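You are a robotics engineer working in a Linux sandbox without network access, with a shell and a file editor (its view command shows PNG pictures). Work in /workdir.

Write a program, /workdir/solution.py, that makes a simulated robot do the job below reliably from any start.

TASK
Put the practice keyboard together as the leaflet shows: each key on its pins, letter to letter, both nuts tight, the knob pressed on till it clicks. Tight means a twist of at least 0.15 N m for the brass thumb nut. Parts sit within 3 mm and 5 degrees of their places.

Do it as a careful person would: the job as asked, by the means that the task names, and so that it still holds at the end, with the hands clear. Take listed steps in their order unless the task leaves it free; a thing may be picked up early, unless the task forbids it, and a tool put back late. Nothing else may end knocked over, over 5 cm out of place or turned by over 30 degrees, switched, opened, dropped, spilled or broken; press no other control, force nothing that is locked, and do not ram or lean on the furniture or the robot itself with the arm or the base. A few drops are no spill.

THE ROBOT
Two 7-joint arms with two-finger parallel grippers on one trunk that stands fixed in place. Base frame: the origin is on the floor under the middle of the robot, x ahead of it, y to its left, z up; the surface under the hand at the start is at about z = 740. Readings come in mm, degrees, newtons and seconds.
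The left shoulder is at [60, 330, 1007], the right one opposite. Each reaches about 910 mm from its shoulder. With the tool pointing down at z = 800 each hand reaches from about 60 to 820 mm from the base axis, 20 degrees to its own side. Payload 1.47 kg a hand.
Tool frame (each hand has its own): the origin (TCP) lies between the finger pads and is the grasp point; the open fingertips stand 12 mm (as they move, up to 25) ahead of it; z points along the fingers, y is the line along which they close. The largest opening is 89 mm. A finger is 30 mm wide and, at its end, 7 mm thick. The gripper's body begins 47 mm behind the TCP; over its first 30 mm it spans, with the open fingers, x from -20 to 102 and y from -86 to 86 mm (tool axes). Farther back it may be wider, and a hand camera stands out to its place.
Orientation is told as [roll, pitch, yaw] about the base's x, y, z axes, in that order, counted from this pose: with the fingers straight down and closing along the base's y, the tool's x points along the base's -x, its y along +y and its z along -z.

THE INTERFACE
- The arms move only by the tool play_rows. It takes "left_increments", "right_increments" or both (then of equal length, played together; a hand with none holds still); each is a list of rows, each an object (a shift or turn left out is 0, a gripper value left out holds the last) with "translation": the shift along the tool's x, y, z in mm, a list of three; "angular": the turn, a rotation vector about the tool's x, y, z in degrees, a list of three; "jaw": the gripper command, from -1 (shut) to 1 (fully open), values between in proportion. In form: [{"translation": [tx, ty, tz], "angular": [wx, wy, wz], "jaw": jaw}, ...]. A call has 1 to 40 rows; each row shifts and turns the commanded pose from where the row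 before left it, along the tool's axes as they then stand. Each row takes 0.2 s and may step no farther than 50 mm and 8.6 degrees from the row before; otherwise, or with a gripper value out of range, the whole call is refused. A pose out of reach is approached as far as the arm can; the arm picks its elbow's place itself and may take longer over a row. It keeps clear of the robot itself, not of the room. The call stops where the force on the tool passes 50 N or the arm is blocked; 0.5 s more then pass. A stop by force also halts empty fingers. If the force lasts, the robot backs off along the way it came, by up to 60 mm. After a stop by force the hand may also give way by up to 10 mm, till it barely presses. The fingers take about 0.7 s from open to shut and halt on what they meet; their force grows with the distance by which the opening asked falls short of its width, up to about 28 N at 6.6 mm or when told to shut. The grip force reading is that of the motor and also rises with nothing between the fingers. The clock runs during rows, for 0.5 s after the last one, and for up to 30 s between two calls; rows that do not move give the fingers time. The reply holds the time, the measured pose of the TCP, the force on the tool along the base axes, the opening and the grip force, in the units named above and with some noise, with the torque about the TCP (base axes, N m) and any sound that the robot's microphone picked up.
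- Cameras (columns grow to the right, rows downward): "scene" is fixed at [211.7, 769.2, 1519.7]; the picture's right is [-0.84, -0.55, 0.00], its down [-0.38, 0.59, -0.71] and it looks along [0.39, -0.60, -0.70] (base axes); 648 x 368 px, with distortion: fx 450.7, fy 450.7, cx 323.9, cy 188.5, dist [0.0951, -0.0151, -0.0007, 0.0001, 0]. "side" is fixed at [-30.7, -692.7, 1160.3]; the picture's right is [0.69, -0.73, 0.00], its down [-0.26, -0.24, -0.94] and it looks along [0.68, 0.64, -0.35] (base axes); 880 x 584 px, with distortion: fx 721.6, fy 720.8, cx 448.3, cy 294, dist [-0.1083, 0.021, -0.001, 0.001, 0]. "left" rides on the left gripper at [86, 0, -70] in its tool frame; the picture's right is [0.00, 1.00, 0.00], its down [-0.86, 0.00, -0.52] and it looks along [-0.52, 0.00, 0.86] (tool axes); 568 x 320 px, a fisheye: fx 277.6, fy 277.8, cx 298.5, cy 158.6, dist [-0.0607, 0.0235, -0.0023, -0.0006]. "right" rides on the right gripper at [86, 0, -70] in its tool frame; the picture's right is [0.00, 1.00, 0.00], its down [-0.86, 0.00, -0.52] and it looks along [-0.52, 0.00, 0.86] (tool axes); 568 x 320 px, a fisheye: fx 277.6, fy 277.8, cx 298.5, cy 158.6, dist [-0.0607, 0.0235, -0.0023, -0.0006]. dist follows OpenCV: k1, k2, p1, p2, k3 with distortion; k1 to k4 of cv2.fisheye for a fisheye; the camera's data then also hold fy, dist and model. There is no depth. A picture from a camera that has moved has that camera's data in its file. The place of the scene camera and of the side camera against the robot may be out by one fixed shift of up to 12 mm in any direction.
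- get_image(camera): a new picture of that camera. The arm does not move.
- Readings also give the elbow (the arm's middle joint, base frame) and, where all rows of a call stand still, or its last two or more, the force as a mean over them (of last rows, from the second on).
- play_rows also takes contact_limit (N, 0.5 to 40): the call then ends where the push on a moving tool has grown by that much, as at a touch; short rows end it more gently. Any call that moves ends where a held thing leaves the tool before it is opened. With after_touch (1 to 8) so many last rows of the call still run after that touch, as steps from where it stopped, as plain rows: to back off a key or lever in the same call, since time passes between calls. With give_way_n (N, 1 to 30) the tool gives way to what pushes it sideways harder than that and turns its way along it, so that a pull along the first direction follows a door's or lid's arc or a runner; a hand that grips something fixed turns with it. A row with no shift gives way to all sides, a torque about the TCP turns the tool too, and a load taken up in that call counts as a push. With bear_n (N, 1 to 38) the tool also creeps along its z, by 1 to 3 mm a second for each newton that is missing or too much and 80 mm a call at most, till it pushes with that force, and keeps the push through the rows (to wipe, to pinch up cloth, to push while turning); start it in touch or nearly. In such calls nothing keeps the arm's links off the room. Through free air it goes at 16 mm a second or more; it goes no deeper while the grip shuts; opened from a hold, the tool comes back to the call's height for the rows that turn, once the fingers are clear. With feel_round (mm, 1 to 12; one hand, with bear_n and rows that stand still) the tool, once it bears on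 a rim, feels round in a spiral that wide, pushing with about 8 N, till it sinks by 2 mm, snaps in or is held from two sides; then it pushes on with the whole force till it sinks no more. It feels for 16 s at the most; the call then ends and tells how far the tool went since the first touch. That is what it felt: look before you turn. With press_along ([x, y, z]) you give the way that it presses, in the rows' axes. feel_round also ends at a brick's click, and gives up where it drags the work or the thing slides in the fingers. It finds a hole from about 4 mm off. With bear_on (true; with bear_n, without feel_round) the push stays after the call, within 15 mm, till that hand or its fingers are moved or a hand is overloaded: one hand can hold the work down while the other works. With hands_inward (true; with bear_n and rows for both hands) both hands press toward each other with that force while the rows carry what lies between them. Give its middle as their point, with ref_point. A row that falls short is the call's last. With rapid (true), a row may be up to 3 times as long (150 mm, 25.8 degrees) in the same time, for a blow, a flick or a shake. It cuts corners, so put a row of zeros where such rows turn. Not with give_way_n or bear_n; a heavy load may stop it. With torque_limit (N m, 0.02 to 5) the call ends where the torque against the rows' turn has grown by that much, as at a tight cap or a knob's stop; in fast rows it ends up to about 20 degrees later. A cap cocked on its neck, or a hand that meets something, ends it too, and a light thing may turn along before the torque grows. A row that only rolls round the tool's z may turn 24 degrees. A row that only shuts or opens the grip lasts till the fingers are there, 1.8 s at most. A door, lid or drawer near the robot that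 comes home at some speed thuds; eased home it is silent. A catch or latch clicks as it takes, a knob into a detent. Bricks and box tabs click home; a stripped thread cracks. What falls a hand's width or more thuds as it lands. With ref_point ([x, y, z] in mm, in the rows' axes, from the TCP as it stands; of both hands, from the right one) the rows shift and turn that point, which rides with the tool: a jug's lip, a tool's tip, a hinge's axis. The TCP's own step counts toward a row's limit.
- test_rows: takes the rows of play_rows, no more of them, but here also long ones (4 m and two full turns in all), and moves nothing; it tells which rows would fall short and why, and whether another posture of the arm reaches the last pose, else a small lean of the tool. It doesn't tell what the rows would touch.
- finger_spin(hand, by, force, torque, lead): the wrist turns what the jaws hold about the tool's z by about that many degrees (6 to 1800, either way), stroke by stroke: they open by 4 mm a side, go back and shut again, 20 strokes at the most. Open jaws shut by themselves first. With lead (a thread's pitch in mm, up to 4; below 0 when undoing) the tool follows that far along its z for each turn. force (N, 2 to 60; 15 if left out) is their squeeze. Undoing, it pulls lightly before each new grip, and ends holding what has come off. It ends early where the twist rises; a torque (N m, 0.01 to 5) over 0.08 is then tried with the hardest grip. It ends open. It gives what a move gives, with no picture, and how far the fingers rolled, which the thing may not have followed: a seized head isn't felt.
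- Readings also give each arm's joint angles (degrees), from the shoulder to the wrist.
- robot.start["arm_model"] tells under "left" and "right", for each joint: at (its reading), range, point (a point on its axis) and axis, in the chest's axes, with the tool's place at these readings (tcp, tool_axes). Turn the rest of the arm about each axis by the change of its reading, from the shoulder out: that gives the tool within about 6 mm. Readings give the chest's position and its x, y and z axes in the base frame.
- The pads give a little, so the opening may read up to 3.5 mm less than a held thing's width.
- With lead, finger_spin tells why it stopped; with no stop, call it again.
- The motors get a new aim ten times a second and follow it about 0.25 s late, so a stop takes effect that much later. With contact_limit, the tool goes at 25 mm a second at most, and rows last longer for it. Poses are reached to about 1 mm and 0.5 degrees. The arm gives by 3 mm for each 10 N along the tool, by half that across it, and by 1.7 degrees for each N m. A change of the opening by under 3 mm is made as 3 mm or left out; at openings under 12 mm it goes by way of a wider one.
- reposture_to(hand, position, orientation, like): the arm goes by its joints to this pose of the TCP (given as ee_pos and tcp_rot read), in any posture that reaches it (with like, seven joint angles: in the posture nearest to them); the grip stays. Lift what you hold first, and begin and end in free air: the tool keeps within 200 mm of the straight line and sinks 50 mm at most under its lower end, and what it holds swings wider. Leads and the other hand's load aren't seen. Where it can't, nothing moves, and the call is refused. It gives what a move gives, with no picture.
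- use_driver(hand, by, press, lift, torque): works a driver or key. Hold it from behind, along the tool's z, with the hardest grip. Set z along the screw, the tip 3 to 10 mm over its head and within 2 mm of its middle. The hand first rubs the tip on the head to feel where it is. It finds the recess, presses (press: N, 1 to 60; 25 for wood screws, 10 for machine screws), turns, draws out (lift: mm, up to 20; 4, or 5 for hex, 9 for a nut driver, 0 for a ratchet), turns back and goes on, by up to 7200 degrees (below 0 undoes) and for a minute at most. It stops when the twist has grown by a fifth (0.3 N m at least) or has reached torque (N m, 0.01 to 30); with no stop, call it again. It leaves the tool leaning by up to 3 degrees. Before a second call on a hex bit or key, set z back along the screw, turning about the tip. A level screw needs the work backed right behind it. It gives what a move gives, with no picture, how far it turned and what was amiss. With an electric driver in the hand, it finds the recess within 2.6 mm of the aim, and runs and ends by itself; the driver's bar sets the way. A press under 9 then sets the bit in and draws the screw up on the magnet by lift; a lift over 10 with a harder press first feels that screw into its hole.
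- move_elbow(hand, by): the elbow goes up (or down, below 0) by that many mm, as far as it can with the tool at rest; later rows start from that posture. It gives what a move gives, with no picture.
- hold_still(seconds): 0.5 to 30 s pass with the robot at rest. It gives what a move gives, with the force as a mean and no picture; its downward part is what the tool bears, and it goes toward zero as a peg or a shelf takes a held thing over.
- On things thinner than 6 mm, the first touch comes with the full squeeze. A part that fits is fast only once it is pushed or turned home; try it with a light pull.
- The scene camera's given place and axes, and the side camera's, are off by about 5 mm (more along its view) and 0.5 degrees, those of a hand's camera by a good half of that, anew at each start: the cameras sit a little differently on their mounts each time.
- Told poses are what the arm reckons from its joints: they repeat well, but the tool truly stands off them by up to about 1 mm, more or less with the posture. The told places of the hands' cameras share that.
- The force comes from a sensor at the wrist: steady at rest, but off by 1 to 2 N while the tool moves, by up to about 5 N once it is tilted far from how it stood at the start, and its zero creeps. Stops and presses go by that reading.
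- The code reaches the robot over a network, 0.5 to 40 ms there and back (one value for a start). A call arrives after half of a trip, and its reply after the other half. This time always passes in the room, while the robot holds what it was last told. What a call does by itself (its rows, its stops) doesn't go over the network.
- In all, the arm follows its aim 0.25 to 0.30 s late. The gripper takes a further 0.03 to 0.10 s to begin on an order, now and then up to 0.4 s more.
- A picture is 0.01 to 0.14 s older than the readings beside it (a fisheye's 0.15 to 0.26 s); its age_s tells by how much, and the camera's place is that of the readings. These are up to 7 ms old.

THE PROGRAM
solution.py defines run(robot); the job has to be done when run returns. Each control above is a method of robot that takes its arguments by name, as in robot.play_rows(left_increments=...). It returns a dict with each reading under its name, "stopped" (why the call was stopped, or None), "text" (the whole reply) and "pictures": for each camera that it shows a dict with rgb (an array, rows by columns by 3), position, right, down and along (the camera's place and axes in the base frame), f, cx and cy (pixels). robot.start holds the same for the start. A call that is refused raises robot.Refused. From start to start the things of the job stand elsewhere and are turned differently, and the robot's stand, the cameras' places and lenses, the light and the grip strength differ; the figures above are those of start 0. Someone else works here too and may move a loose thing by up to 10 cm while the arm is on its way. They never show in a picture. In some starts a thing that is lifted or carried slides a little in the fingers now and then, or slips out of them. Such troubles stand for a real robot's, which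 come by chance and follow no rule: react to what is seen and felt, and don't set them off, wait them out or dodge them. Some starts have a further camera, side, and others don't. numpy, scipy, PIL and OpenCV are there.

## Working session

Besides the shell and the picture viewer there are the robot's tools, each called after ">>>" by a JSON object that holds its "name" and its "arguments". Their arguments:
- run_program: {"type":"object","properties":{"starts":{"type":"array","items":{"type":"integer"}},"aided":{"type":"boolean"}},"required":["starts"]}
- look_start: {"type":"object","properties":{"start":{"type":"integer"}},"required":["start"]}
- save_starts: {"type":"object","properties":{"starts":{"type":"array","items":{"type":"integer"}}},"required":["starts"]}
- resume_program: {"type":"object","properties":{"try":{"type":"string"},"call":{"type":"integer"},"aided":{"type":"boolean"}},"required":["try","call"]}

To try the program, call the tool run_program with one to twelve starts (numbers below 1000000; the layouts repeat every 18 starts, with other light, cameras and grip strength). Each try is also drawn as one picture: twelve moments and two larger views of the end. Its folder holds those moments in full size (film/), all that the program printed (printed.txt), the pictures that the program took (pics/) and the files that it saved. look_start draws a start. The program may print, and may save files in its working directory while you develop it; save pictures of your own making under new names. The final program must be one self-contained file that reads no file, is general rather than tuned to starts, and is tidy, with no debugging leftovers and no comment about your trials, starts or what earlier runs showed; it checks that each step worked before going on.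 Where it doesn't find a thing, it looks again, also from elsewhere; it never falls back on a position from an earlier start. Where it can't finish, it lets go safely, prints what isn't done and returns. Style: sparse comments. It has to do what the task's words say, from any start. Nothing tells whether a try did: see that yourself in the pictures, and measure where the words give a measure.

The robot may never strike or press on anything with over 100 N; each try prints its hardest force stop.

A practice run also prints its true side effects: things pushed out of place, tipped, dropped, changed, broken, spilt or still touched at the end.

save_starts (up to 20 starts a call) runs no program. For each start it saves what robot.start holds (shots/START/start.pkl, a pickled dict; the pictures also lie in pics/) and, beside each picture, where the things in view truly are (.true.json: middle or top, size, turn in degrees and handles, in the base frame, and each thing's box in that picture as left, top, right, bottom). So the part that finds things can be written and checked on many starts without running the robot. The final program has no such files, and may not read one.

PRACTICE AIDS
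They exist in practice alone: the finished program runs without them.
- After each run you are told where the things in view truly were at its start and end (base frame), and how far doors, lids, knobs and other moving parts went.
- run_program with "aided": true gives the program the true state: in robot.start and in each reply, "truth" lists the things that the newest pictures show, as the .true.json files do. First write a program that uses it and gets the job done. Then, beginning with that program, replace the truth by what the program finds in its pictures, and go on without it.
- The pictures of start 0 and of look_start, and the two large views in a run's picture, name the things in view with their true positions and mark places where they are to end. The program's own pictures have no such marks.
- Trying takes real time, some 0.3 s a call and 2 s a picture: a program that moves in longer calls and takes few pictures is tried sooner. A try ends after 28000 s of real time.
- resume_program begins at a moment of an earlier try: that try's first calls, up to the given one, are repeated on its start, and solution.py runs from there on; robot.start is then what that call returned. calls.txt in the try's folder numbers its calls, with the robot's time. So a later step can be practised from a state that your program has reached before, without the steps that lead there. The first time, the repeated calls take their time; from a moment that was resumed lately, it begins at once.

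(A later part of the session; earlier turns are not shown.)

```bash
cd /workdir/dev; cat p4_plan.py
```

```text
# ---------------------------------------------------------------- room to move

STUDS, STUD_Z, SHAFT, SHAFT_Z = ((-138.0, 64.0), (134.0, 64.0)), 60.0, (-112.5, 3.8), 52.0
BASE = Shape("base", [slab(BASE_X, BASE_Y, (0, DECK_Z))]
             + [slab((x - 3, x + 3), (y - 3, y + 3), (DECK_Z, STUD_Z)) for x, y in (*STUDS, SHAFT)])


def disc(radius):
    return cv2.getStructuringElement(cv2.MORPH_ELLIPSE, (2 * round(radius / Chart.step) + 1,) * 2)


def finger_points(opening, tip):
    half = opening / 2
    one = np.vstack([box(np.linspace(-15, 15, 5), (half, half + 7), (tip,)),
                     box((-12, 0, 12), (half + 12,), (tip - 18,)), box((-15, 0, 15), (half + 18,), (tip - 40,)),
                     box((-15, 15), (half + 30, half + 42), (tip - 60,))])
    return np.vstack([one, one * (1, -1, 1)])


BODY_POINTS = np.vstack([box((-20, 20), np.linspace(-45, 45, 7), (-47,)),
                         box(np.linspace(38, 102, 5), (-30, -15, 0, 15, 30), (-47,)), box((102,), (-30, 0, 30), (-77,)),
                         circle((0, 0, -120), 55)[::2], circle((0, 0, -220), 55)[::2]])


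def hand_points(opening, tip=None):
    return np.vstack([finger_points(opening, tip or tip_length(opening)), BODY_POINTS])


def heights_of(parts):
    heights = np.zeros(Chart.size, np.float32)
    for part in parts:
        for piece in part.shape.pieces:
            corners = apply(part.pose, np.vstack(piece))
            hull = cv2.convexHull(np.round(Chart.cells(corners)[:, ::-1]).astype(np.int32))
            heights = np.maximum(heights, cv2.fillConvexPoly(0 * heights, hull, float(corners[:, 2].max() - TABLE)))
    return heights


def room_on(bare, cover, parts):
    """For each cell, how far it lies from all that was seen to be neither table top nor a part; below 0 inside."""
    known = cv2.morphologyEx(bare.astype(np.uint8), cv2.MORPH_OPEN, disc(6)) | cv2.dilate(
        (heights_of(parts) > 0).astype(np.uint8), disc(4))
    count, labels = cv2.connectedComponents(known)
    known = labels == 1 + np.argmax(np.bincount(labels.ravel(), minlength=2)[1:])
    other = cv2.morphologyEx((~known & (cover > 0.01)).astype(np.uint8), cv2.MORPH_OPEN, disc(20))
    return Chart.step * (cv2.distanceTransform(1 - other, cv2.DIST_L2, 3) - cv2.distanceTransform(other, cv2.DIST_L2, 3))


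class Relief:
    """Tells how near a set of points comes to the parts on the table and to whatever else stands there."""
    CLASH = 1000

    def __init__(self, parts, room):
        heights = heights_of(parts)
        self.layers = [(cv2.dilate(heights, disc(margin)), over, cost)
                       for margin, over, cost in ((2, 2, self.CLASH), (8, 6, 40), (18, 12, 12))]
        self.room = room

    def crowding(self, points):
        cells, z = Chart.index(points), points[..., 2] - TABLE
        cost = (np.maximum(30 - (self.room[cells] + np.clip(0.3 * z, 0, 20) * (z < 140) + 999 * (z > 320)).min(-1), 0) / 3) ** 2
        for heights, over, price in self.layers:
            top = heights[cells]
            cost = cost + price * ((top > 0) & (z < top + over)).any(-1)
        return cost


# ---------------------------------------------------------------- choosing grips

class Grip:
    """How a hand takes a part: the tool's pose in the part's frame before and after the fingers shut."""

    def __init__(self, arm, before, after, width, opening, cost):
        self.arm, self.before, self.after, self.width, self.opening, self.cost = arm, before, after, width, opening, cost


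def is_round(shape):
    return shape in (NUT, KNOB)


def twins(shape, pose):
    """The poses in which the part looks and fits the same."""
    return [pose @ flat(0, 0, 0, yaw) for yaw in range(0, 360, 15 if is_round(shape) else 180 if shape is PANEL else 360)]


def fitting_hold(shape):
    """The tool's pose in the part's frame for fitting it, and the width between the fingers."""
    if shape in WHITE_KEYS:
        place, depth, yaw, width = (0, -44), 6.5, 90, 22.5
    elif shape is BLACK_KEY:
        place, depth, yaw, width = (0, 14), 13, 90, 11.5
    elif shape is PANEL:
        place, depth, yaw, width = (40, 0), 9.5, 0, 50
    else:
        place, depth, yaw, width = (0, 0), 12, 0, shape.high[0] - shape.low[0]
    return tool((*place, shape.high[2] - depth + tip_length(width)), yaw), width


def handles(shape):
    """Where a part can be taken just to carry it: x, y, the fingers' yaw, the width, the cost."""
    if is_round(shape):
        return [(0, 0, 0, shape.high[0] - shape.low[0], 0)]
    if shape is PANEL:
        return [(x, 0, 0, 50, (x / 10) ** 2) for x in range(-120, 121, 20)]
    if shape is BLACK_KEY:
        places = [(0, y, 11.5) for y in (-14, 5, 25, 45, 64)]
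    else:
        tail = shape.pieces[1][0][:, 0]
        places = [(0, y, 22.5) for y in (-64, -46)] + [(tail.mean(), y, np.ptp(tail)) for y in (-4, 20, 44, 64)]
    return [(x, y, yaw, width, abs(y - shape.middle[1]) / 6) for x, y, width in places for yaw in (90, -90)]


def strain(arm, poses):
    slack = arm.slack(poses)
    return np.where(slack < 7, Relief.CLASH, np.maximum(25 - slack, 0))


def turning(arm, poses, others):
    """How many degrees the wrist winds between two stacks of poses."""
    def wind(pose):
        bearing = np.arctan2(pose[..., 1, 3] - arm.shoulder[1], pose[..., 0, 3] - arm.shoulder[0])
        return arm.side * np.degrees(np.arctan2(-pose[..., 0, 1], pose[..., 1, 1]) - bearing) % 360
    return np.abs(wind(poses) - wind(others))


def fitting_costs(arm, shape, poses, seats, relief):
    """For a part at each pose: what it costs this arm to fit it, with which opening and on which seat."""
    hold, width = fitting_hold(shape)
    takes, puts = poses @ hold, np.array(seats) @ hold
    crowding = np.array([relief.crowding(carry(takes, hand_points(width + gap, tip_length(width)))) + price
                         for gap, price in ((16, 0), (8, 15))])
    ways = (strain(arm, puts) + turning(arm, takes[:, None], puts[None]) / 20
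            + np.linalg.norm(takes[:, None, :2, 3] - puts[:, :2, 3], axis=-1) / 30)
    return strain(arm, takes) + 20 * arm.parked + crowding.min(0) + ways.min(1), width + np.array([16, 8])[crowding.argmin(0)], ways.argmin(1)


def plan_fitting(arms, part, seats, relief):
    """The best way to take a part and fit it in one go: the grip, the part's pose for it and the seat."""
    poses, plans = np.array(twins(part.shape, part.pose)), []
    hold, width = fitting_hold(part.shape)
    for arm in arms:
        costs, openings, chosen = fitting_costs(arm, part.shape, poses, seats, relief)
        i = costs.argmin()
        plans.append((Grip(arm, hold, hold, width, openings[i], costs[i]), poses[i], seats[chosen[i]]))
    return min(plans, key=lambda plan: plan[0].cost)


def carrying_grips(arm, part, relief):
    """Ways to take a part with a leaning hand, best first."""
    shape, found = part.shape, []
    skews = (0,) if is_round(shape) else (0, -10, 10, -20, 20) if shape is PANEL else (0, -12, 12, -24, 24, -36, 36)
    rolls = (0,) if is_round(shape) else (0, -3, 3, -6, 6) if shape is PANEL else (0, -5, 5, -10, 10)
    angles = np.array(list(itertools.product(skews, range(-36, 37, 4), rolls)), float)
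    leans = Rotation.from_euler("YX", angles[:, 1:], degrees=True).as_matrix() @ DOWN
    itself = Relief([part], np.full(Chart.size, 99.0))
    for twin in twins(shape, np.eye(4)):
        for x, y, yaw, width, price in handles(shape):
            tip = tip_length(width)
            lift = 2.5 - (leans @ finger_points(width + 12, tip)[:10].T)[:, 2].min(1).clip(
                None, (leans @ (finger_points(width + 12, tip)[:10] * (1, -1, 1)).T)[:, 2].min(1))
            before, after = (np.tile(np.eye(4), (len(angles), 1, 1)) for _ in range(2))
            for poses, turns in ((before, yaw + angles[:, 0]), (after, yaw + 0 * angles[:, 0])):
                poses[:, :3, :3] = Rotation.from_euler("z", turns[:, None], degrees=True).as_matrix() @ leans
                poses[:, :3, 3] = (x, y, 0) - poses[:, :3, 2] * (tip - 7)
                poses[:, 2, 3] = lift
                poses[:] = twin @ poses
            takes = part.pose @ before
            cost = strain(arm, takes) + price + np.abs(angles) @ (1.5, 1.0, 6.0)
            for skew in skews:
                chosen = np.nonzero((angles[:, 0] == skew) & (cost < Relief.CLASH))[0]
                if not len(chosen):
                    continue
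                opening = width / math.cos(math.radians(skew)) + 30 * math.tan(math.radians(abs(skew))) + 12
                body = carry(takes[chosen], BODY_POINTS)
                swung = np.array([part.pose @ twin @ flat(x, y, 0, skew * share) @ frame((-x, -y, 0)) for share in (0.5, 1)])
                total = (cost[chosen] + relief.crowding(carry(takes[chosen], hand_points(opening, tip)))
                         + itself.crowding(body) + Relief.CLASH * (body[..., 2].min(1) < TABLE + 8)
                         + (relief.crowding(carry(swung, shape.edges.points)).max() if skew else 0))
                i = chosen[total.argmin()]
                found.append(Grip(arm, before[i], after[i], width, opening, total.min()))
    return sorted(found, key=lambda grip: grip.cost)


def plan_staging(arms, part, grip, seats, relief):
    """Where to lay down a part held like this so that it can be fitted from there: the cost and the pose."""
    shape = part.shape
    x, y, yaw = (grid.ravel() for grid in np.mgrid[290:720:24, -360:600:24, 0:360:30])
    spots = np.tile(np.eye(4), (len(x), 1, 1))
    spots[:, :3, :3] = Rotation.from_euler("z", yaw[:, None], degrees=True).as_matrix()
    spots[:, :3, 3] = np.stack([x, y, TABLE + 0 * x], 1)
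    puts, take = spots @ grip.after, part.pose @ grip.before
    cost = (strain(grip.arm, puts) + turning(grip.arm, puts, take) / 15
            + np.linalg.norm(puts[:, :2, 3] - take[:2, 3], axis=1) / 25 + np.maximum(380 - x, 0) / 4)
    low, high = shape.low - 8, shape.high + 8
    floor = box(*(np.linspace(low[i], high[i], int((high[i] - low[i]) / 15) + 2) for i in (0, 1)), (0,))
    good = np.nonzero(cost < Relief.CLASH)[0]
    cost[good] += 2 * relief.crowding(carry(spots[good], floor))
    good = np.nonzero(cost < Relief.CLASH)[0]
    cost[good] += relief.crowding(carry(puts[good], hand_points(grip.width + 14)))
    flips = twins(shape, np.eye(4))[::6 if is_round(shape) else 1]
    cost[good] += np.min([fitting_costs(arm, shape, spots[good] @ flip, seats[::3 if is_round(shape) else 1], relief)[0]
                          for arm in arms for flip in flips], 0)
    return cost.min(), spots[cost.argmin()]


def plan_fetching(arms, part, seats, relief):
    """The best way to bring a part to where it can be taken for fitting: the grip and the spot."""
    plans = []
    for arm in arms:
        for grip in carrying_grips(arm, part, relief)[:1]:
            cost, spot = plan_staging(arms, part, grip, seats, relief)
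            grip.cost += cost
            plans.append((grip, spot))
    return min(plans, key=lambda plan: plan[0].cost, default=(None, None))
```

```bash
cd /workdir/dev; cat p5_job.py harness.py dv.py t_find.py t_plan.py; cat /tmp/m.py
```

```text
# ---------------------------------------------------------------- the job

class Lost(Trouble):
    """A part is not where it was thought to be."""


class Job:
    def __init__(self, robot):
        self.arms = [Arm(robot, "left"), Arm(robot, "right")]
        self.base, self.loose, self.fitted = None, [], []
        self.room = np.full(Chart.size, 99.0)
        self.tight = []

    # -- moving about

    def relief(self, without=None):
        return Relief([Part(BASE, self.base)] + [part for part in self.fitted + self.loose if part is not without], self.room)

    def park(self, arm):
        if not arm.parked:
            goal = tool((320, 340 * arm.side, 1090), 10 * arm.side)
            if self.base is None:
                arm.move(raised(arm.aim, max(0, 1120 - arm.aim[2, 3]) * (abs(arm.aim[1, 3]) > 380)), goal)
            else:
                self.travel(arm, goal)
            arm.parked = True

    def use(self, arm):
        for other in self.arms:
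            if other is not arm:
                self.park(other)
        arm.parked = False

    def travel(self, arm, goal, opening=None, part=None, hold=None):
        """Goes up, across and down to a pose by the way that keeps best clear of everything."""
        points = hand_points(max(opening or 0, arm.opening))
        if part:
            points = np.vstack([points, apply(inverse(hold), part.shape.edges.points[::2])])
        relief, hub, routes = self.relief(part), self.base[:2, 3] - (110, 0), []
        for height, pulls in itertools.product((25, 48, 70, 90, 130), ((0, 0), (0.4, 0), (0, 0.4), (0.4, 0.4), (0.9, 0.9))):
            ends = [raised(pose, max(0, TABLE + height - apply(pose, points)[:, 2].min())) for pose in (arm.aim, goal)]
            inner = [shifted(pose, (*(pull * (hub - pose[:2, 3])), 0)) for pose, pull in zip(ends, pulls) if pull]
            across = [arm.within_reach(pose, 4) for pose in [ends[0]] + inner + [ends[1]]]
            poses = arm.path(across)
            risen = np.array(poses[len(arm.path(across[:1])) - 1:])
            crowding = relief.crowding(carry(risen, points))
            routes.append((crowding.max() + crowding.mean() + len(poses) / 2 + height / 10, across))
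        cost, across = min(routes, key=lambda route: route[0])
        if cost > 100: log('travel', arm.name, round(cost), len(across), goal[:3, 3])  #dev
        goals = [arm.aim] + across + [goal]
        goals = [b for a, b in zip(goals, goals[1:]) if not np.allclose(a, b, atol=1e-3)]
        arm.move(*goals or [goal], opening=opening)

    # -- looking

    def set_up(self):
        """Calibrates each hand's camera on the base and looks the table over."""
        views = []
        for arm in self.arms:
            self.park(arm)
        for arm in self.arms:
            self.use(arm)
            self.calibrate(arm)
            sweep = ((-60, -170), (-60, 150), (-340, 140), (-400, -60), (-300, -180)) if arm.side > 0 else (
                (100, -170), (100, 170), (300, 150), (300, -140))
            views += [self.survey(arm, apply(self.base, (x, y, 0))) for x, y in sweep]
        self.loose, chart = find_parts(views)
        rounds = sorted((part for part in self.loose if part.shape is NUT), key=lambda part: -part.shine)
        rounds[0].shape = KNOB
        self.room = room_on(chart.bare, chart.cover, self.loose + [Part(BASE, self.base)])
        log('parts', *[f'{p.shape.name}{p.centre[:2].round()}{p.merit:.2f}' for p in self.loose])  #dev

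    def calibrate(self, arm):
        arm.move(arm.eye_on((550, 90, 760), 290, 0), opening=89)
        view = arm.look()
        views, fits = [view], [locate_base(view)]
        for y, distance, yaw, pitch in ((-60, 165, 0, -5), (-70, 220, 90, 0), (-70, 210, 170, 15)):
            arm.move(arm.eye_on(apply(fits[0].pose, (22, y, 20)), distance, yaw * arm.side, pitch))
            view = arm.look()
            fit = locate_base(view)
            if fit:
                views.append(view)
                fits.append(fit)
        fit = calibrate(views, fits)
        arm.mount, arm.base, self.base = fit.mount, fit.pose, fit.pose
        log('cal', len(views), fit.x[:10], self.base[:3, 3], yaw_of(self.base), fit.share())  #dev

    def survey(self, arm, target):
        arm.move(arm.eye_on(target, 290, arm.side * max(0, arm.side * arm.bearing(target) + 5), 15), opening=89)
        return arm.look()

    def sight_base(self, arm, view):
        felts = not any(part.shape in WHITE_KEYS for part in self.fitted)
        outline = base_outline(felts)
        outline = outline.only((outline.tags != "felt") | (outline.points[:, 1] < -30))
        fit = fit_pose([view], outline, arm.base, (2, 2, 0.4, 0.05, 0.05, 0.7), (4, 3, 2, 1.5))
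        log('base', fit.x, fit.count('dot'), fit.count('slot'), round(fit.share(), 2))  #dev
        return fit.pose

    def sight_held(self, view, shape, hold):
        """The tool's pose in the frame of the part that it holds."""
        spread = (1.5, 0.4, 1, 0.3, 1.5, 0.4) if shape is PANEL else (1.5, 0.5, 1, 0.1, 0.1, 0.01) if is_round(shape) else (
            0.4, 1.5, 0.7, 1, 0.3, 0.4)
        fit = fit_shape([view], shape, view.tool @ inverse(hold), spread, ((4, 3), (2, 1.5)))
        log('held', fit.x, fit.count(), round(fit.share(), 2), fit.doubt)  #dev
        return inverse(fit.pose) @ view.tool

    # -- taking and laying down

    def take(self, part, grip):
        arm = grip.arm
        self.use(arm)
        self.travel(arm, arm.within_reach(backed(part.pose @ grip.before, 60)), max(60, grip.opening))
        view = arm.look()
        fit = fit_shape([view], part.shape, part.pose, (4, 4, 0.3, 0.01, 0.01, 0.01 if is_round(part.shape) else 3),
                        ((8, 5), (3, 2, 1.5)))
        log('take', part.shape.name, fit.x, fit.count(), round(fit.share(), 2))  #dev
        if fit.share() < 0.3:
            raise Lost(f"the {part.shape.name} is not where it was")
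        part.pose = fit.pose
        goal = part.pose @ grip.before
        clear = part.shape.high[2] + TABLE + 6 - apply(goal, hand_points(grip.opening))[:, 2].min()
        arm.move(backed(goal, clear + 15), backed(goal, clear), opening=grip.opening)
        left = arm.touch(goal, 4, 4)
        width = arm.grip(0)
        off = difference(goal, arm.pose)
        hold = nudged(grip.after, off * (1, 0, 1, 0, 1, 0))
        log('gripped', left, width, arm.read('finger_force'), arm.read('ft_force'), off)  #dev
        if part.shape is PANEL or is_round(part.shape): arm.rest(); log('before', arm.read('ft_force'), arm.read('moment')); self.sight_held(arm.look(), part.shape, hold)  #dev
        arm.follow([raised(arm.aim, 12)], 6)
        if part.shape is PANEL: arm.rest(); log('weight', arm.read('ft_force'), arm.read('moment'), arm.opening)  #dev
        return hold

    def lay(self, part, grip, hold, spot):
        arm, goal = grip.arm, spot @ hold
        self.travel(arm, raised(goal, 10), part=part, hold=hold)
        left = arm.touch(raised(goal, -1), 2, 2)
        log('laid', left, arm.opening)  #dev
        arm.grip(grip.width + 14)
        arm.move(backed(arm.aim, 40))
        part.pose = spot

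    def fetch(self, part, seats):
        grip, spot = plan_fetching(self.arms, part, seats, self.relief(part))
        log('fetch', part.shape.name, grip.arm.name, grip.cost, grip.before[:3, 3], split(grip.before), spot[:3, 3], yaw_of(spot))  #dev
        self.lay(part, grip, self.take(part, grip), spot)

    # -- fitting

    def fit(self, shape, places):
        """Fits one part of this shape at one of these places on the base."""
        for _ in range(3):
            seats = [seat for place in places for seat in self.seats(shape, place)]
            plans = [(part, *plan_fitting(self.arms, part, seats, self.relief(part))) for part in self.loose if part.shape is shape]
            part, grip, pose, seat = min(plans, key=lambda plan: plan[1].cost)
            log('plan', shape.name, part.centre, grip.arm.name, round(grip.cost), grip.opening)  #dev
            if grip.cost < 150:
                break
            self.fetch(part, seats)
        part.pose = pose
        local = inverse(self.base) @ seat
        hold = self.take(part, grip)
        (self.fit_panel if shape is PANEL else self.fit_nut if shape is NUT else self.fit_knob if shape is KNOB
         else self.fit_key)(part, grip, hold, local)
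        part.pose, part.place = self.base @ local, min(places, key=lambda place: math.dist(place, local[:3, 3]))
        self.loose.remove(part)
        self.fitted.append(part)

    def seats(self, shape, place):
        seats = twins(shape, self.base @ frame(place))
        return [seat for seat in seats if abs(wrap(yaw_of(seat))) < 20] if is_round(shape) else seats

    def hover(self, part, grip, hold, local, offset):
        arm = grip.arm
        self.travel(arm, arm.base @ shifted(local, offset) @ hold, part=part, hold=hold)
        view = arm.look()
        now = self.sight_held(view, part.shape, hold)
        log('slip', difference(hold, now), arm.opening)  #dev
        return (arm.base if is_round(part.shape) else self.sight_base(arm, view)) @ local, now

    def lower(self, arm, goal, height, limit=3):
        arm.settle(raised(goal, height))
        log('settled', difference(raised(goal, height), arm.pose), arm.error())  #dev
        for _ in range(3):
            left = arm.touch(raised(arm.aim, goal[2, 3] - arm.pose[2, 3]), limit, 2)
            off = difference(goal, arm.pose)
            log('down', round(left, 1), off, arm.read('ft_force'), arm.read('moment'))  #dev
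            if left < 1.5:
                break
            arm.follow([raised(arm.aim, 3)])
            arm.settle(raised(goal, left + 3))
        return left

    def fit_key(self, part, grip, hold, local):
        arm, white = grip.arm, part.shape is not BLACK_KEY
        seat, now = self.hover(part, grip, hold, local, (0, 0, 32) if white else (0, -26, 32))
        change = difference(hold, now)
        hold = nudged(hold, change * (0.6, 0.7, 0, 0, 0, 0.7) if white else change * (0.5, 0, 0, 0, 0, 0))
        self.lower(arm, raised(seat, 7.5 if white else -0.5) @ hold, 22 if white else 21)
        arm.grip(grip.width + 7)
        arm.move(raised(arm.aim, 20))
        arm.move(shifted(arm.aim, (0 if white else -30, 0, 30)), opening=80)
        view = arm.look()
        fit = fit_shape([view], part.shape, self.sight_base(arm, view) @ local, (1, 2, 3, 2, 0.5, 0.7), ((4, 3), (2, 1.5)))
        log('seated', fit.x, fit.count(), round(fit.share(), 2), fit.doubt)  #dev

    def fit_panel(self, part, grip, hold, local):
        arm = grip.arm
        seat, now = self.hover(part, grip, hold, local, (0, -90, 32))
        hold = nudged(hold, difference(hold, now) * (0.7, 0.7, 0, 0, 1, 0.7))
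        arm.move(raised(seat, 30) @ hold)
        left = self.lower(arm, raised(seat, 8) @ hold, 16, 4)
        self.sight_held(arm.look(), part.shape, hold)  #dev
        if left > 4:
            arm.bear(6, feel_round=3)
            log('felt', arm.pose[:3, 3], arm.reply['text'][-300:])  #dev
        arm.grip(grip.width + 10)
        arm.move(raised(arm.aim, 20))
        arm.move(arm.eye_on(seat[:3, 3] - (30, 0, 0), 220, 0), opening=89)
        view = arm.look()
        fit = fit_shape([view], part.shape, self.sight_base(arm, view) @ local, (2, 2, 5, 1, 2, 0.7), ((6, 4), (2, 1.5)))
        log('seated', fit.x, fit.count(), round(fit.share(), 2), fit.doubt)  #dev

    def fit_nut(self, part, grip, hold, local):
        arm = grip.arm
        seat, now = self.hover(part, grip, hold, local, (0, 0, 25))
        goal = seat @ hold
        arm.settle(raised(goal, 13))
        left = arm.touch(raised(arm.aim, -13), 3, 1)
        log('nut down', left, difference(goal, arm.pose))  #dev
        arm.look()
        arm.bear(8, feel_round=3)
        log('felt', difference(goal, arm.pose), arm.reply['text'][-300:])  #dev
        for _ in range(3):
            arm.reply = arm.robot.finger_spin(hand=arm.name, by=1800, force=15, torque=0.22, lead=1.0)
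            arm.resync()
            log('spun', difference(goal, arm.pose), arm.opening, arm.reply['stopped'], arm.reply['text'][-400:])  #dev
            if arm.reply['stopped'] or 'twist' in arm.reply['text']: break
        arm.look()
        arm.move(raised(arm.aim, 50), opening=60)
        arm.look()

    def fit_knob(self, part, grip, hold, local):
        arm = grip.arm
        seat, now = self.hover(part, grip, hold, local, (0, 0, 28))
        goal = seat @ hold
        arm.settle(raised(goal, 17))
        left = arm.touch(raised(arm.aim, -17), 3, 1)
        log('knob down', left, difference(goal, arm.pose))  #dev
        arm.look()
        arm.bear(30, feel_round=3)
        log('felt', difference(goal, arm.pose), arm.read('ft_force'), arm.reply['text'][-300:])  #dev
        arm.look()
        arm.grip(40)
        arm.move(raised(arm.aim, 50), opening=60)
        arm.look()

    def steps(self):
        yield BLACK_KEY, [(SLOT_X[slot], 0, SEAT_Z) for slot in BLACK_SLOTS]
        for index, shape in enumerate(WHITE_KEYS):
            yield shape, [(LOW_C_X + index * PITCH, 0, SEAT_Z)]
        yield PANEL, [(*np.mean(STUDS, 0), DECK_Z)]
        yield NUT, [(*stud, DECK_Z + 12) for stud in STUDS]
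        yield KNOB, [(*SHAFT, DECK_Z)]

    def assemble(self):
        for shape, places in self.steps():
            while places := [place for place in places if all(part.place != place for part in self.fitted)]:
                self.fit(shape, places)
                checkpoint(self)  #dev


def run(robot):
    job = Job(robot)
    if not restore(job):  #dev
        job.set_up()
    checkpoint(job)  #dev
    job.assemble()


# ---------------------------------------------------------------- development harness
import pickle as _pk, time as _tm
_LOG = open('log.txt', 'w')
_VIEWS = []
_NOW = [0.0, 0]
def log(*a):
    np.set_printoptions(precision=2, suppress=True, linewidth=200)
    print(f'[{_NOW[1]} {_NOW[0]:.0f}]', *a, file=_LOG, flush=True)
class _Spy:
    def __init__(s, r):
        s._r = r; s.start = r.start; s.Refused = r.Refused; s._calls = open('mycalls.txt', 'w')
    def __getattr__(s, name):
        f = getattr(s._r, name)
        def call(**k):
            r = f(**k)
            _NOW[1] += 1; _NOW[0] = r.get('time', _NOW[0])
            h = k.get('hand') or ('left' if 'left_increments' in k else 'right' if 'right_increments' in k else None)
            opts = {a: (len(b) if a.endswith('increments') else b) for a, b in k.items()}
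            extra = ' | '.join(l for l in r['text'].split('\n') if not l.startswith(('time', 'left_', 'right_', 'chest', 'left joints', 'right joints')))
            rd = ' '.join(str(r.get(h + '_' + q)) for q in ('ee_pos', 'tcp_rot', 'ft_force', 'moment', 'gripper_width', 'finger_force', 'joint angles', 'elbow')) if h and name != 'test_rows' else ''
            print(_NOW[1], _NOW[0], name, opts, rd, extra, file=s._calls, flush=True)
            return r
        return call
_look = Arm.look
def _look2(self):
    v = _look(self)
    d = dict(vars(v)); d['rgb'] = cv2.imencode('.png', v.rgb.astype(np.uint8))[1]; d['call'] = _NOW[1]
    d = {k: x for k, x in d.items() if not k.startswith('_')}
    with open('views.pkl', 'ab') as f: _pk.dump(d, f)
    _VIEWS.append(1); v.number = len(_VIEWS) - 1
    log('view', v.number, self.name)
    return v
Arm.look = _look2
SHAPES = {s.name: s for s in WHITE_KEYS + [BLACK_KEY, PANEL, NUT, KNOB, BASE]}
RESUME = None
def checkpoint(job):
    part = lambda p: {k: (v.name if k == 'shape' else v) for k, v in vars(p).items() if k != 'views'}
    d = {k: v for k, v in vars(job).items() if k not in ('arms', 'loose', 'fitted', 'views')}
    d['parts'] = [[part(p) for p in l] for l in (job.loose, job.fitted)]
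    d['armstate'] = [{k: v for k, v in vars(a).items() if k not in ('robot', 'reply')} for a in job.arms]
    import gzip
    _pk.dump(d, gzip.open(f'state_{_NOW[1]}.pkl', 'wb')); log('checkpoint', _NOW[1])
def restore(job):
    if not RESUME: return False
    import gzip
    d = _pk.load(gzip.open(f'/workdir/runs/{RESUME[0]}/state_{RESUME[1]}.pkl', 'rb')); _NOW[1] = RESUME[1]
    for a, st in zip(job.arms, d.pop('armstate')): vars(a).update(st)
    for l, ps in zip((job.loose, job.fitted), d.pop('parts')):
        for st in ps:
            p = Part(SHAPES[st.pop('shape')], st['pose']); vars(p).update(st); l.append(p)
    vars(job).update(d)
    return True
_run = run
def run(robot):
    t = _tm.time()
    try:
        _run(_Spy(robot))
    finally:
        log('real', _tm.time() - t, 'cpu', _tm.process_time())
import pickle, glob, json, numpy as np, cv2, sys, os
from PIL import Image
os.system('cd /workdir/dev; cat p[0-9]*.py > sol.py')
import sol
from sol import *
np.set_printoptions(precision=2,suppress=True,linewidth=180)
def views(run):
    out=[]
    with open(f'/workdir/runs/{run}/views.pkl','rb') as f:
        while True:
            try: d=pickle.load(f)
            except EOFError: break
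            v=View.__new__(View); v.__dict__.update(d); v.masks={}; v.rgb=cv2.imdecode(d['rgb'],1).astype(np.float32); out.append(v)
    return out
def save(a,p='/tmp/a.png'): Image.fromarray(np.clip(a,0,255).astype(np.uint8)).save(p)
def tile(ims,cols):
    h=max(i.shape[0] for i in ims);w=max(i.shape[1] for i in ims)
    ims=[np.pad(i,((0,h-i.shape[0]),(0,w-i.shape[1]),(0,0))) for i in ims]
    ims+=[ims[0]*0]*(-len(ims)%cols)
    return np.vstack([np.hstack(ims[i:i+cols]) for i in range(0,len(ims),cols)])
def up(v,s=1.0):
    a=v.rgb if hasattr(v,'rgb') else v
    return cv2.resize(np.ascontiguousarray(a[::-1,::-1]),None,fx=s,fy=s,interpolation=cv2.INTER_CUBIC)
def truth(start):
    T={}
    for f in glob.glob(f'/workdir/shots/{start%18}/pics/*.true.json'):
        for t in json.load(open(f))['things']: T[(t['name'],tuple(t['centre']))]=t
    return list(T.values())
from dv import *
import time,pickle
BASES=pickle.load(open('/workdir/dev/bases.pkl','rb'))
def nm(n): return n.replace(' piano key','').replace('note ','').replace('brass thumb ','').replace(' key','').lower()
def survey(r):
    V=views(r)
    if r[:3]=='006': return [V[i] for i in (4,5,6,7,12,13,14,15)]
    if r[:3] in('007','008'): return [V[i] for i in (4,5,6,7,8,13,14,15,16)]
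    return [v for v in V if getattr(v,'role','')=='survey']
def check(parts,start,verbose=False):
    T=truth(start); out=[]; used=set()
    for t in T:
        c=[(np.linalg.norm(p.centre[:2]-t['centre'][:2]),i) for i,p in enumerate(parts) if nm(p.shape.name)==nm(t['name'])]
        if not c or min(c)[0]>10: out.append(f"MISS {t['name']} {t['centre']}"); continue
        d,i=min(c); used.add(i); p=parts[i]
        e=wrap(yaw_of(p.pose)-t['yaw'])
        if p.shape is NUT: e=0
        if p.shape is PANEL: e=wrap(2*e)/2
        if verbose or d>3 or abs(e)>2 or p.merit<.68: out.append(f"{p.shape.name} d{d:.1f} a{e:.1f} m{p.merit:.2f}")
    for i,p in enumerate(parts):
        if i not in used: out.append(f"{'' if p.shape is KNOB else 'EXTRA '}{p.shape.name} {p.centre[:2].round()} m{p.merit:.2f}")
    return out
if __name__=='__main__':
    ims=[]
    for r in sys.argv[1:]:
        V=survey(r); t=time.time(); ch=Chart(V); n=int(r.split('start')[1]); base=Part(BASE,flat(*BASES[n%18],740,-90))
        parts=find_parts(V,ch,STOCK,[base]); print(r,round(time.time()-t,1),*check(parts,n),sep=' | ')
        print('   round',[f"{rated(V,NUT,p.pose).merit:.2f}/{rated(V,KNOB,p.pose).merit:.2f}" for p in parts if is_round(p.shape)],flush=True)
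        c=ch.classes; im=c[...,0,None]*[255,255,255]+c[...,1,None]*[255,0,255]+c[...,2,None]*[255,200,0]+c[...,3,None]*[0,0,255]+ch.bare[...,None]*[70,50,30]
        room=room_on(ch.bare,ch.cover,parts+[base]); im[np.abs(room)<3]=(0,255,0); im[np.abs(room-30)<1]=(0,120,0)
        ims.append(im[::-1,::-1])
    save(tile(ims,2))
from dv import *
from ov import shape_of
from t_find import BASES
import time
class R: pass
def seats_for(shape,base,k=0):
    if shape in WHITE_KEYS: return [base@frame((LOW_C_X+PITCH*WHITE_KEYS.index(shape),0,FELT_Z))]
    if shape is BLACK_KEY: return [base@frame((SLOT_X[s],0,FELT_Z)) for s in BLACK_SLOTS]
    if shape is PANEL: return twins(shape,base@frame((-2,64,DECK_Z)))
    return [t for p in STUDS for t in twins(shape,base@frame((*p,51.5)))]
for s in map(int,sys.argv[1:]):
    r=R(); r.start=pickle.load(open(f'/workdir/shots/{s}/start.pkl','rb')); arms=[Arm(r,'left'),Arm(r,'right')]
    bx,by=BASES[s]; base=flat(bx,by,740,-90)
    x,y=np.mgrid[:Chart.size[0],:Chart.size[1]]*2.+Chart.corner[:,None,None]
    bare=(x>bx-380)&(x<bx+380)&(y<by+680)&(y>by-530)&~((x>bx+225)&(abs(y-by)<210))&~((y<by-485)&(x>bx-130)&(x<bx+280))
    room=room_on(bare,1.0+0*x,[]); parts=[]
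    for t in truth(s):
        sh=shape_of(t['name']); parts.append(Part(sh,lying(sh,*t['centre'][:2],t['yaw'])))
    order=[BLACK_KEY]+WHITE_KEYS+[PANEL,NUT]
    parts.sort(key=lambda p:order.index(p.shape)); out=[]; t0=time.time()
    while parts:
        p=parts.pop(0); rel=Relief(parts+[Part(BASE,base)],room); seats=seats_for(p.shape,base)
        g,pose,seat=plan_fitting(arms,p,seats,rel)
        if g.cost>100:
            f,spot=plan_fetching(arms,p,seats,rel)
            if f is None: out.append(f'{p.shape.name}{p.centre[:2].round()} NONE'); continue
            b=f.before; sk=wrap(split(b)[0]-split(f.after)[0])
            out.append(f"{p.shape.name[:6]}{p.centre[:2].round()} d{g.cost:.0f} f{f.cost:.0f} {f.arm.name[0]} at{b[:2,3].round()} sk{sk:.0f} ln{split(f.after)[1].round()} >{spot[:2,3].round()}")
    print(s,f'{time.time()-t0:.0f}s',*out,sep='\n   ')
import sys; sys.path.insert(0,'/workdir/dev')
from dv import *
V=views(sys.argv[1])
save(tile([up(V[int(i)]) for i in sys.argv[2:]],3))
```

View /workdir/start0/pics/000_scene.png

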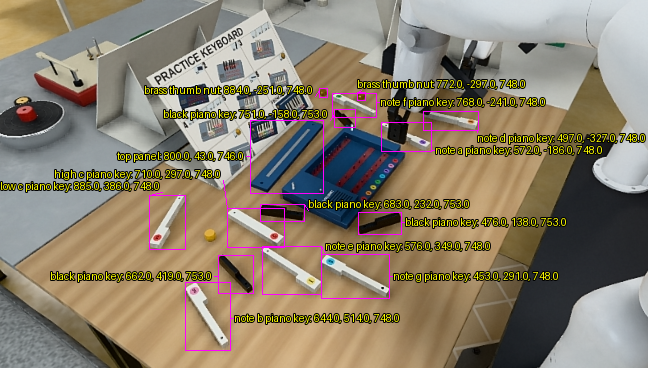

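```bash
cd /workdir/runs; ls; grep -v "view" 008_start0/log.txt | cut -c1-190 | sed -n 1,175p
```

```text
002_start0
003_start0
004_start0
005_start0
006_start18
006_start20
006_start24
006_start30
007_start0
008_start0
008_start30
009_start30
[14 23] cal 4 [ 0.69  3.79  4.49 -0.11  0.24 -0.32 -2.78  6.55  0.19  0.52] [623.97  38.4  740.19] -89.9172205885407 0.9756309834638817
[42 66] cal 3 [ 0.79 -5.16 -6.21 -0.2   0.04 -0.01 -1.22 -6.95 -0.07  0.05] [623.97  37.93 739.93] -90.16606807590219 0.976913730255164
[54 84] parts A[ 573. -187.]0.95 low C[884. 386.]0.94 B[643. 514.]0.94 F[ 768. -242.]0.93 D[ 497. -327.]0.91 E[576. 350.]0.90 black key[683. 232.]0.83 G[453. 291.]0.80 top panel[800.  43.]0.
[54 84] checkpoint 54
[54 84] plan black key [ 751.18 -157.92  753.  ] right 10 27.5
[57 98] take black key [ 0.4   0.24 -0.18 -0.   -0.    0.19] 85 0.75
[60 102] gripped 0.0 12.0 28.1 [ 0.3 -0.1  0.3] [ 0.05  0.1   0.55 -0.    0.2   0.22]
[64 108] held [-0.05  0.6  -0.7  -0.83 -0.06 -0.  ] 27 0.71 [0.09 0.28 0.44 0.35 0.26 0.11]
[64 108] slip [ 0.97 -0.08 -0.52 -0.06 -0.83 -0.  ] 12.0
[64 108] base [-0.01 -0.04  0.11  0.    0.03  0.09] 122 70 0.97
[68 111] settled [-0.2  -0.88  0.18 -0.07  0.1   0.13] [-0.11 -0.49  0.29  0.01  0.19  0.03]
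[69 114] down 0.0 [-0.6   0.02  0.18 -0.07  0.1   0.13] [ 0.1 -0.2  0.7] [ 0.01 -0.02  0.01]
[74 118] base [-0.25 -0.05  0.1   0.01  0.    0.1 ] 122 70 0.97
[74 118] seated [ 1.36  0.42  0.19  2.78  0.03 -0.93] 58 0.53 [0.08 0.73 1.13 0.74 0.45 0.14]
[74 118] checkpoint 74
[74 118] plan black key [ 685.03 -383.02  753.33] right 14 27.5
[77 122] take black key [ 0.47 -0.44 -0.09 -0.   -0.   -0.09] 73 0.65
[80 126] gripped 0.0 12.0 28.1 [ 0.  -0.4  0.1] [ 0.38  0.04  0.27 -0.   -0.2  -0.2 ]
[84 132] held [ 0.1   0.76 -0.72 -0.57  0.06  0.04] 28 0.7 [0.09 0.28 0.43 0.34 0.27 0.11]
[84 132] slip [ 1.02  0.14 -0.6   0.06 -0.57  0.04] 12.0
[84 132] base [-0.28  0.05  0.05  0.01  0.02  0.09] 124 70 0.98
[88 135] settled [ 0.36 -0.22  0.52 -0.08  0.01  0.22] [ 0.61 -0.01  0.65 -0.04 -0.15  0.36]
[89 138] down 0.0 [-0.34 -0.12 -0.38 -0.09  0.11 -0.28] [ 0.3 -0.2  0.4] [0.03 0.07 0.  ]
[94 142] base [-0.31 -0.07  0.4   0.    0.01  0.09] 124 70 0.98
[94 142] seated [ 1.09  0.45  0.59  2.61  0.08 -0.92] 53 0.48 [0.08 1.   1.54 1.   0.48 0.16]
[94 142] checkpoint 94
[94 142] plan black key [476.44 138.91 753.23] right 22 27.5
[97 146] take black key [ 0.07 -0.55 -0.08  0.   -0.   -0.18] 66 0.59
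[100 150] gripped 0.0 12.0 27.8 [-0.3 -0.2 -0.1] [-0.37 -0.19  0.18  0.1  -0.   -0.15]
[104 156] held [-0.06  0.19 -0.72 -0.36 -0.05 -0.13] 22 0.56 [0.11 0.29 0.46 0.41 0.24 0.13]
[104 156] slip [ 0.36 -0.11 -0.65 -0.05 -0.36 -0.13] 12.0
[104 156] base [-0.29 -0.17  0.03  0.02  0.02  0.08] 126 70 0.99
[108 158] settled [-0.39  0.23  0.32  0.22 -0.18  0.02] [-0.45  0.21  0.12  0.12  0.03  0.07]
[109 161] down 0.0 [-0.19  0.43 -0.28  0.22 -0.18  0.02] [ 0.2 -0.5  0.6] [0.06 0.   0.  ]
[114 166] base [-0.04 -0.11 -0.1   0.02  0.01  0.08] 126 70 0.99
[114 166] seated [ 0.93  0.14  0.76  2.33  0.05 -1.16] 57 0.52 [0.07 0.72 1.1  0.72 0.47 0.12]
[114 166] checkpoint 114
[114 166] plan black key [683.1  231.87 753.09] left 35 27.5
[118 178] take black key [ 0.06  0.2  -0.21 -0.    0.   -0.3 ] 71 0.65
[121 181] gripped 0.0 12.0 27.7 [ 0.3 -0.1  0.4] [ 0.6   0.1   0.02  0.1  -0.   -0.22]
[125 191] held [-0.02  1.06 -1.3   0.95 -0.09 -0.42] 32 0.6 [0.09 0.21 0.38 0.35 0.24 0.12]
[125 191] slip [ 0.61 -0.16 -1.51 -0.09  0.95 -0.42] 12.0
[125 191] base [-0.14  0.28  0.28  0.    0.01  0.07] 128 70 1.0
[126 192] settled [-0.28 -0.16  0.19  0.01 -0.1  -0.14] [-0.28 -0.16  0.19  0.01 -0.1  -0.14]
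[127 195] down 0.0 [-0.28 -0.36  0.19  0.01 -0.1  -0.14] [ 0.1 -0.2 -0.1] [-0.01  0.01  0.01]
[132 199] base [ 0.1   0.37  0.19 -0.   -0.    0.05] 128 70 1.0
[132 199] seated [ 0.62  1.29 -0.47  3.1   0.28 -0.05] 48 0.43 [0.08 0.78 1.4  1.   0.47 0.16]
[132 199] checkpoint 132
[132 199] plan black key [661.28 419.   753.41] left 20 27.5
[135 206] take black key [ 0.13 -0.22  0.04 -0.    0.   -0.14] 89 0.81
[138 209] gripped 0.0 11.7 27.8 [0.1 0.3 0.2] [ 0.23 -0.28 -0.72  0.1   0.   -0.07]
[142 219] held [-0.15  1.06 -1.13  0.08 -0.11  0.  ] 28 0.55 [0.22 0.22 0.39 0.35 0.24 0.27]
[142 219] slip [ 1.03 -0.2  -1.15 -0.11  0.08  0.  ] 11.7
[142 219] base [ 0.15  0.01  0.15 -0.    0.    0.07] 128 70 1.0
[146 222] settled [-0.41 -0.68 -0.02  0.   -0.    0.35] [-0.81 -0.13 -0.31  0.1  -0.    0.05]
[147 225] down 0.0 [-0.52 -0.38 -0.52  0.   -0.    0.35] [ 0.3  0.1 -0.2] [-0.02  0.04  0.01]
[152 229] base [ 0.12  0.11  0.17  0.   -0.    0.05] 128 70 1.0
[152 229] seated [ 1.3   0.88 -0.14  2.59  0.13 -0.59] 49 0.45 [0.07 0.61 1.05 0.74 0.45 0.12]
[152 229] checkpoint 152
[152 229] plan low C [884.47 386.05 748.15] left 1028 38.5
[152 229] fetch low C left 143.12729260643948 [  6.26 -54.62  31.65] (126.0, array([29.12, 21.16])) [650. 408. 740.] -120.00000000000001
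[156 243] take low C [-0.2   0.65  0.16 -0.    0.   -0.22] 133 0.93
[159 246] gripped 0.0 22.9 28.2 [ 0.3 -0.1  2.2] [-1.28  0.96 -1.59 -0.21 -0.2  -0.01]
[162 252] laid 1.4153709414035802 22.9
[164 254] plan low C [650.87 407.5  748.  ] left 26 38.5
[167 257] take low C [-1.39  1.59  0.37 -0.    0.    1.01] 107 0.73
[170 260] gripped 0.0 22.4 27.3 [ 0.2  0.2 -0.1] [-0.22 -0.14  0.2   0.    0.3  -0.09]
[175 274] held [-0.02  0.45  0.56  0.1   0.02 -0.02] 42 0.52 [0.06 0.45 0.43 0.54 0.3  0.06]
[175 274] slip [ 0.4  -0.02  0.48  0.02  0.1  -0.02] 22.4
[175 274] base [0.01 0.13 0.36 0.   0.   0.06] 128 70 0.99
[179 277] settled [ 0.02  0.94 -0.42 -0.3   0.   -0.04] [-0.26  0.71 -0.31 -0.29 -0.07 -0.15]
[180 278] down 19.6 [ -0.48   0.34 -19.32  -0.2   -0.1   -0.04] [0.  0.  0.5] [-0.04  0.03  0.01]
[183 281] down 18.9 [ -0.28   0.04 -19.02  -0.2   -0.1   -0.04] [-0.1  0.2  0.4] [-0.05  0.02  0.01]
[189 286] down 19.0 [ -0.98   0.04 -19.13  -0.2    0.    -0.04] [-0.1  0.2  0.8] [-0.04  0.01  0.01]
[197 292] base [-0.04  0.39  0.07 -0.   -0.    0.05] 128 70 1.0
[197 292] seated [-0.17 -0.54  1.02 -0.59  0.01 -0.01] 145 0.99 [0.07 0.26 0.4  0.22 0.49 0.04]
[197 292] checkpoint 197
[197 292] plan D [ 496.91 -326.73  748.01] right 50 38.5
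[202 308] take D [ 0.18  0.04  0.1  -0.   -0.    0.13] 144 0.97
[205 311] gripped 0.0 22.9 27.6 [ 0.1 -0.2 -0.3] [ 0.05 -0.21 -0.66 -0.2   0.3   0.12]
[210 326] held [-0.47 -0.91  1.35  0.06 -0.08  0.27] 79 0.87 [0.05 0.45 0.34 0.48 0.28 0.05]
[210 326] slip [-0.94 -0.3   1.3  -0.08  0.06  0.27] 22.4
[210 326] base [-0.24 -0.17 -0.06  0.02  0.02  0.07] 125 70 0.98
[214 329] settled [0.16 0.28 0.35 0.12 0.02 0.12] [-0.18 -0.79  0.64  0.08  0.33 -0.01]
[215 332] down 0.0 [0.27 0.28 0.25 0.12 0.02 0.12] [-0.1  0.  -0.6] [0. 0. 0.]
[220 336] base [-0.08 -0.25 -0.03  0.01  0.01  0.07] 126 70 0.99
[220 336] seated [ 0.06 -0.54  0.48 -0.4  -0.04  0.37] 119 0.8 [0.08 0.31 0.39 0.18 0.48 0.05]
[220 336] checkpoint 220
[220 336] plan E [576.46 349.64 748.27] left 58 38.5
[225 352] take E [-0.33 -0.2   0.29 -0.   -0.    0.02] 146 0.99
[228 355] gripped 0.0 22.9 27.8 [0.4 0.1 0.1] [-0.21  0.27 -0.3   0.2  -0.    0.26]
[233 370] held [-0.36  0.34  1.08  0.24 -0.06 -0.1 ] 82 0.87 [0.05 0.33 0.32 0.4  0.29 0.04]
[233 370] slip [ 0.23 -0.46  0.89 -0.06  0.24 -0.1 ] 22.4
[233 370] base [-0.09  0.3   0.37 -0.   -0.01  0.06] 127 70 0.99
[237 372] settled [ 0.21  0.45 -0.11 -0.01 -0.5   0.02] [-0.18  0.47 -1.07  0.06 -0.25  0.06]
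[238 375] down 0.0 [ 0.31  0.25  0.59 -0.01 -0.4   0.02] [ 0.6  0.1 -0.1] [-0.04  0.1   0.02]
[243 379] base [ 0.02  0.12  0.01 -0.   -0.    0.03] 126 70 0.99
[243 379] seated [-0.04  0.14 -0.67  0.25 -0.01 -0.11] 136 0.93 [0.07 0.25 0.34 0.18 0.47 0.04]
[243 379] checkpoint 243
[243 379] plan F [ 767.88 -241.51  747.88] left 1021 38.5
[243 379] fetch F right 32.950968219606146 [-5.04 20.   27.65] (89.99999999999999, array([ 0., -0.])) [ 482. -240.  740.] -120.00000000000001
[247 391] take F [ 0.07 -0.15 -0.13 -0.   -0.    0.  ] 138 0.94
[250 394] gripped 0.0 12.5 27.9 [ 0.2  0.  -0.3] [-0.34  0.48  0.2  -0.1  -0.3   0.02]
[253 404] laid 0.8460734724915254 12.5
[255 405] plan F [ 482.87 -240.5   748.  ] right 10 38.5
[258 408] take F [ 0.01  0.47  0.05 -0.   -0.   -0.14] 142 0.97
[261 412] gripped 0.0 22.4 27.9 [ 0.2 -0.1 -0.3] [-0.23  0.3  -0.72 -0.   -0.1  -0.14]
[265 417] held [ 0.25 -0.5   1.   -0.2   0.03 -0.3 ] 56 0.74 [0.06 0.49 0.45 0.58 0.29 0.05]
[265 417] slip [-0.41  0.03  1.16  0.02 -0.2  -0.3 ] 22.4
[265 417] base [-0.01 -0.31 -0.15  0.02  0.01  0.11] 126 70 0.99
[269 420] settled [-0.2   0.02  0.11  0.01  0.02  0.26] [-0.71 -0.02  0.21  0.05  0.08  0.06]
[270 423] down 0.0 [-0.    0.22 -0.39  0.01  0.02  0.26] [ 0.3 -0.2 -0.8] [0.04 0.05 0.  ]
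[275 427] base [-0.03 -0.16 -0.28  0.01  0.01  0.07] 122 70 0.97
[275 427] seated [ 0.39 -0.07  0.36 -0.48 -0.02  0.23] 128 0.87 [0.07 0.3  0.37 0.18 0.48 0.04]
[275 427] checkpoint 275
[275 427] plan G [452.72 291.38 748.18] left 38 38.5
[279 437] take G [-0.05  0.2   0.06 -0.   -0.   -0.09] 144 0.98
[282 440] gripped 0.0 22.4 27.9 [0.7 0.3 0. ] [ 1.08 -0.39 -1.84 -0.1   0.1   0.02]
[286 449] held [-0.86 -0.82  1.79  0.24 -0.08  0.26] 76 0.84 [0.05 0.33 0.35 0.42 0.29 0.04]
[286 449] slip [-0.93 -0.69  1.6  -0.08  0.24  0.26] 22.4
[286 449] base [-0.18 -0.12  0.46 -0.01  0.01  0.08] 127 70 0.99
[290 452] settled [ 0.03 -0.76 -0.58  0.01 -0.1   0.28] [-0.57 -0.15 -2.32  0.11 -0.37  0.14]
[291 455] down 9.2 [-0.56 -0.56 -6.88  0.01 -0.1   0.28] [ 0.5  0.1 -0.5] [-0.04  0.09  0.03]
[297 461] down 0.0 [ 0.33  0.24 -0.38  0.01 -0.    0.28] [ 0.6  0.2 -0.2] [-0.03  0.1   0.01]
[302 464] base [-0.04  0.04  0.21  0.   -0.    0.06] 128 70 1.0
[302 464] seated [ 0.38 -0.34 -0.06 -0.21 -0.03  0.32] 138 0.94 [0.07 0.24 0.35 0.17 0.47 0.04]
[302 464] checkpoint 302
[302 464] plan A [ 572.94 -186.61  747.85] left 6 38.5
[305 467] take A [-0.34 -0.19  0.33 -0.   -0.    0.16] 141 0.96
[308 470] gripped 0.0 22.4 27.7 [0.1 0.5 1.6] [ 0.04  0.18 -1.19 -0.1  -0.2   0.12]
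[312 476] held [-0.24 -1.45  2.21  0.48 -0.05  0.09] 91 0.96 [0.05 0.36 0.28 0.42 0.28 0.04]
[312 476] slip [-1.66 -0.2   1.85 -0.05  0.48  0.09] 22.4
[312 476] base [-0.02 -0.11  0.34  0.    0.01  0.08] 123 70 0.97
[316 479] settled [-0.12  0.75 -0.66  0.11  0.2   0.2 ] [-0.35  0.28 -0.88  0.12  0.2   0.28]
[317 481] down 8.8 [-0.75 -0.15 -7.96  0.11  0.1   0.2 ] [0.7 0.  0.3] [-0.06  0.1   0.01]
[323 487] down 2.6 [ 0.17 -0.15 -3.56  0.21 -0.5   0.2 ] [ 0.6  0.3 -0.4] [-0.05  0.1   0.  ]
[329 492] down 0.0 [ 0.28  0.65 -0.36 -0.19 -0.2   0.2 ] [ 0.6  0.1 -0.3] [-0.04  0.11  0.02]
[334 496] base [ 0.16 -0.11  0.39  0.    0.01  0.06] 124 70 0.98
[334 496] seated [-0.41  0.57 -0.9   0.12 -0.12  0.03] 101 0.69 [0.08 0.28 0.37 0.18 0.48 0.04]
[334 496] checkpoint 334
[334 496] plan B [709.62 297.59 748.04] left 20 38.5
[337 504] take B [-0.34  0.21 -0.15 -0.   -0.   -0.02] 83 0.56
[340 507] gripped 0.0 22.4 28.3 [0.3 0.1 1.4] [-0.21  0.13  1.22  0.1   0.    0.06]
[344 517] held [-0.13 -0.16  0.05 -0.2   0.01 -0.14] 40 0.43 [0.1  0.35 0.6  0.55 0.29 0.08]
[344 517] slip [-0.07 -0.23  0.2   0.01 -0.2  -0.14] 22.4
[344 517] base [-0.04 -0.13  0.2  -0.    0.01  0.05] 122 64 0.97
[348 520] settled [ 0.28 -0.36  0.39  0.01  0.2   0.12] [-0.12 -0.18  0.87 -0.22  0.11  0.18]
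[349 522] down 18.1 [ -0.42  -0.86 -19.01   0.01   0.1    0.02] [0.4 0.2 0.6] [-0.04  0.02 -0.01]
[355 527] down 19.7 [ -0.22   0.04 -19.01  -0.29  -0.2    0.02] [0.5 0.2 0.3] [-0.03  0.09  0.02]
[360 531] down 18.7 [ -0.62  -0.66 -18.91  -0.09   0.1    0.02] [0.5 0.1 0.9] [-0.04  0.02  0.01]
[369 538] base [ 0.04 -0.23  0.32 -0.    0.01  0.06] 123 70 0.97
[369 538] seated [ 2.52 -0.61  1.06 -0.3   0.08 -0.73] 43 0.29 [0.09 0.88 1.45 0.74 0.5  0.1 ]
[369 538] checkpoint 369
[369 538] real 1067.483013868332 cpu 31.358779512
```

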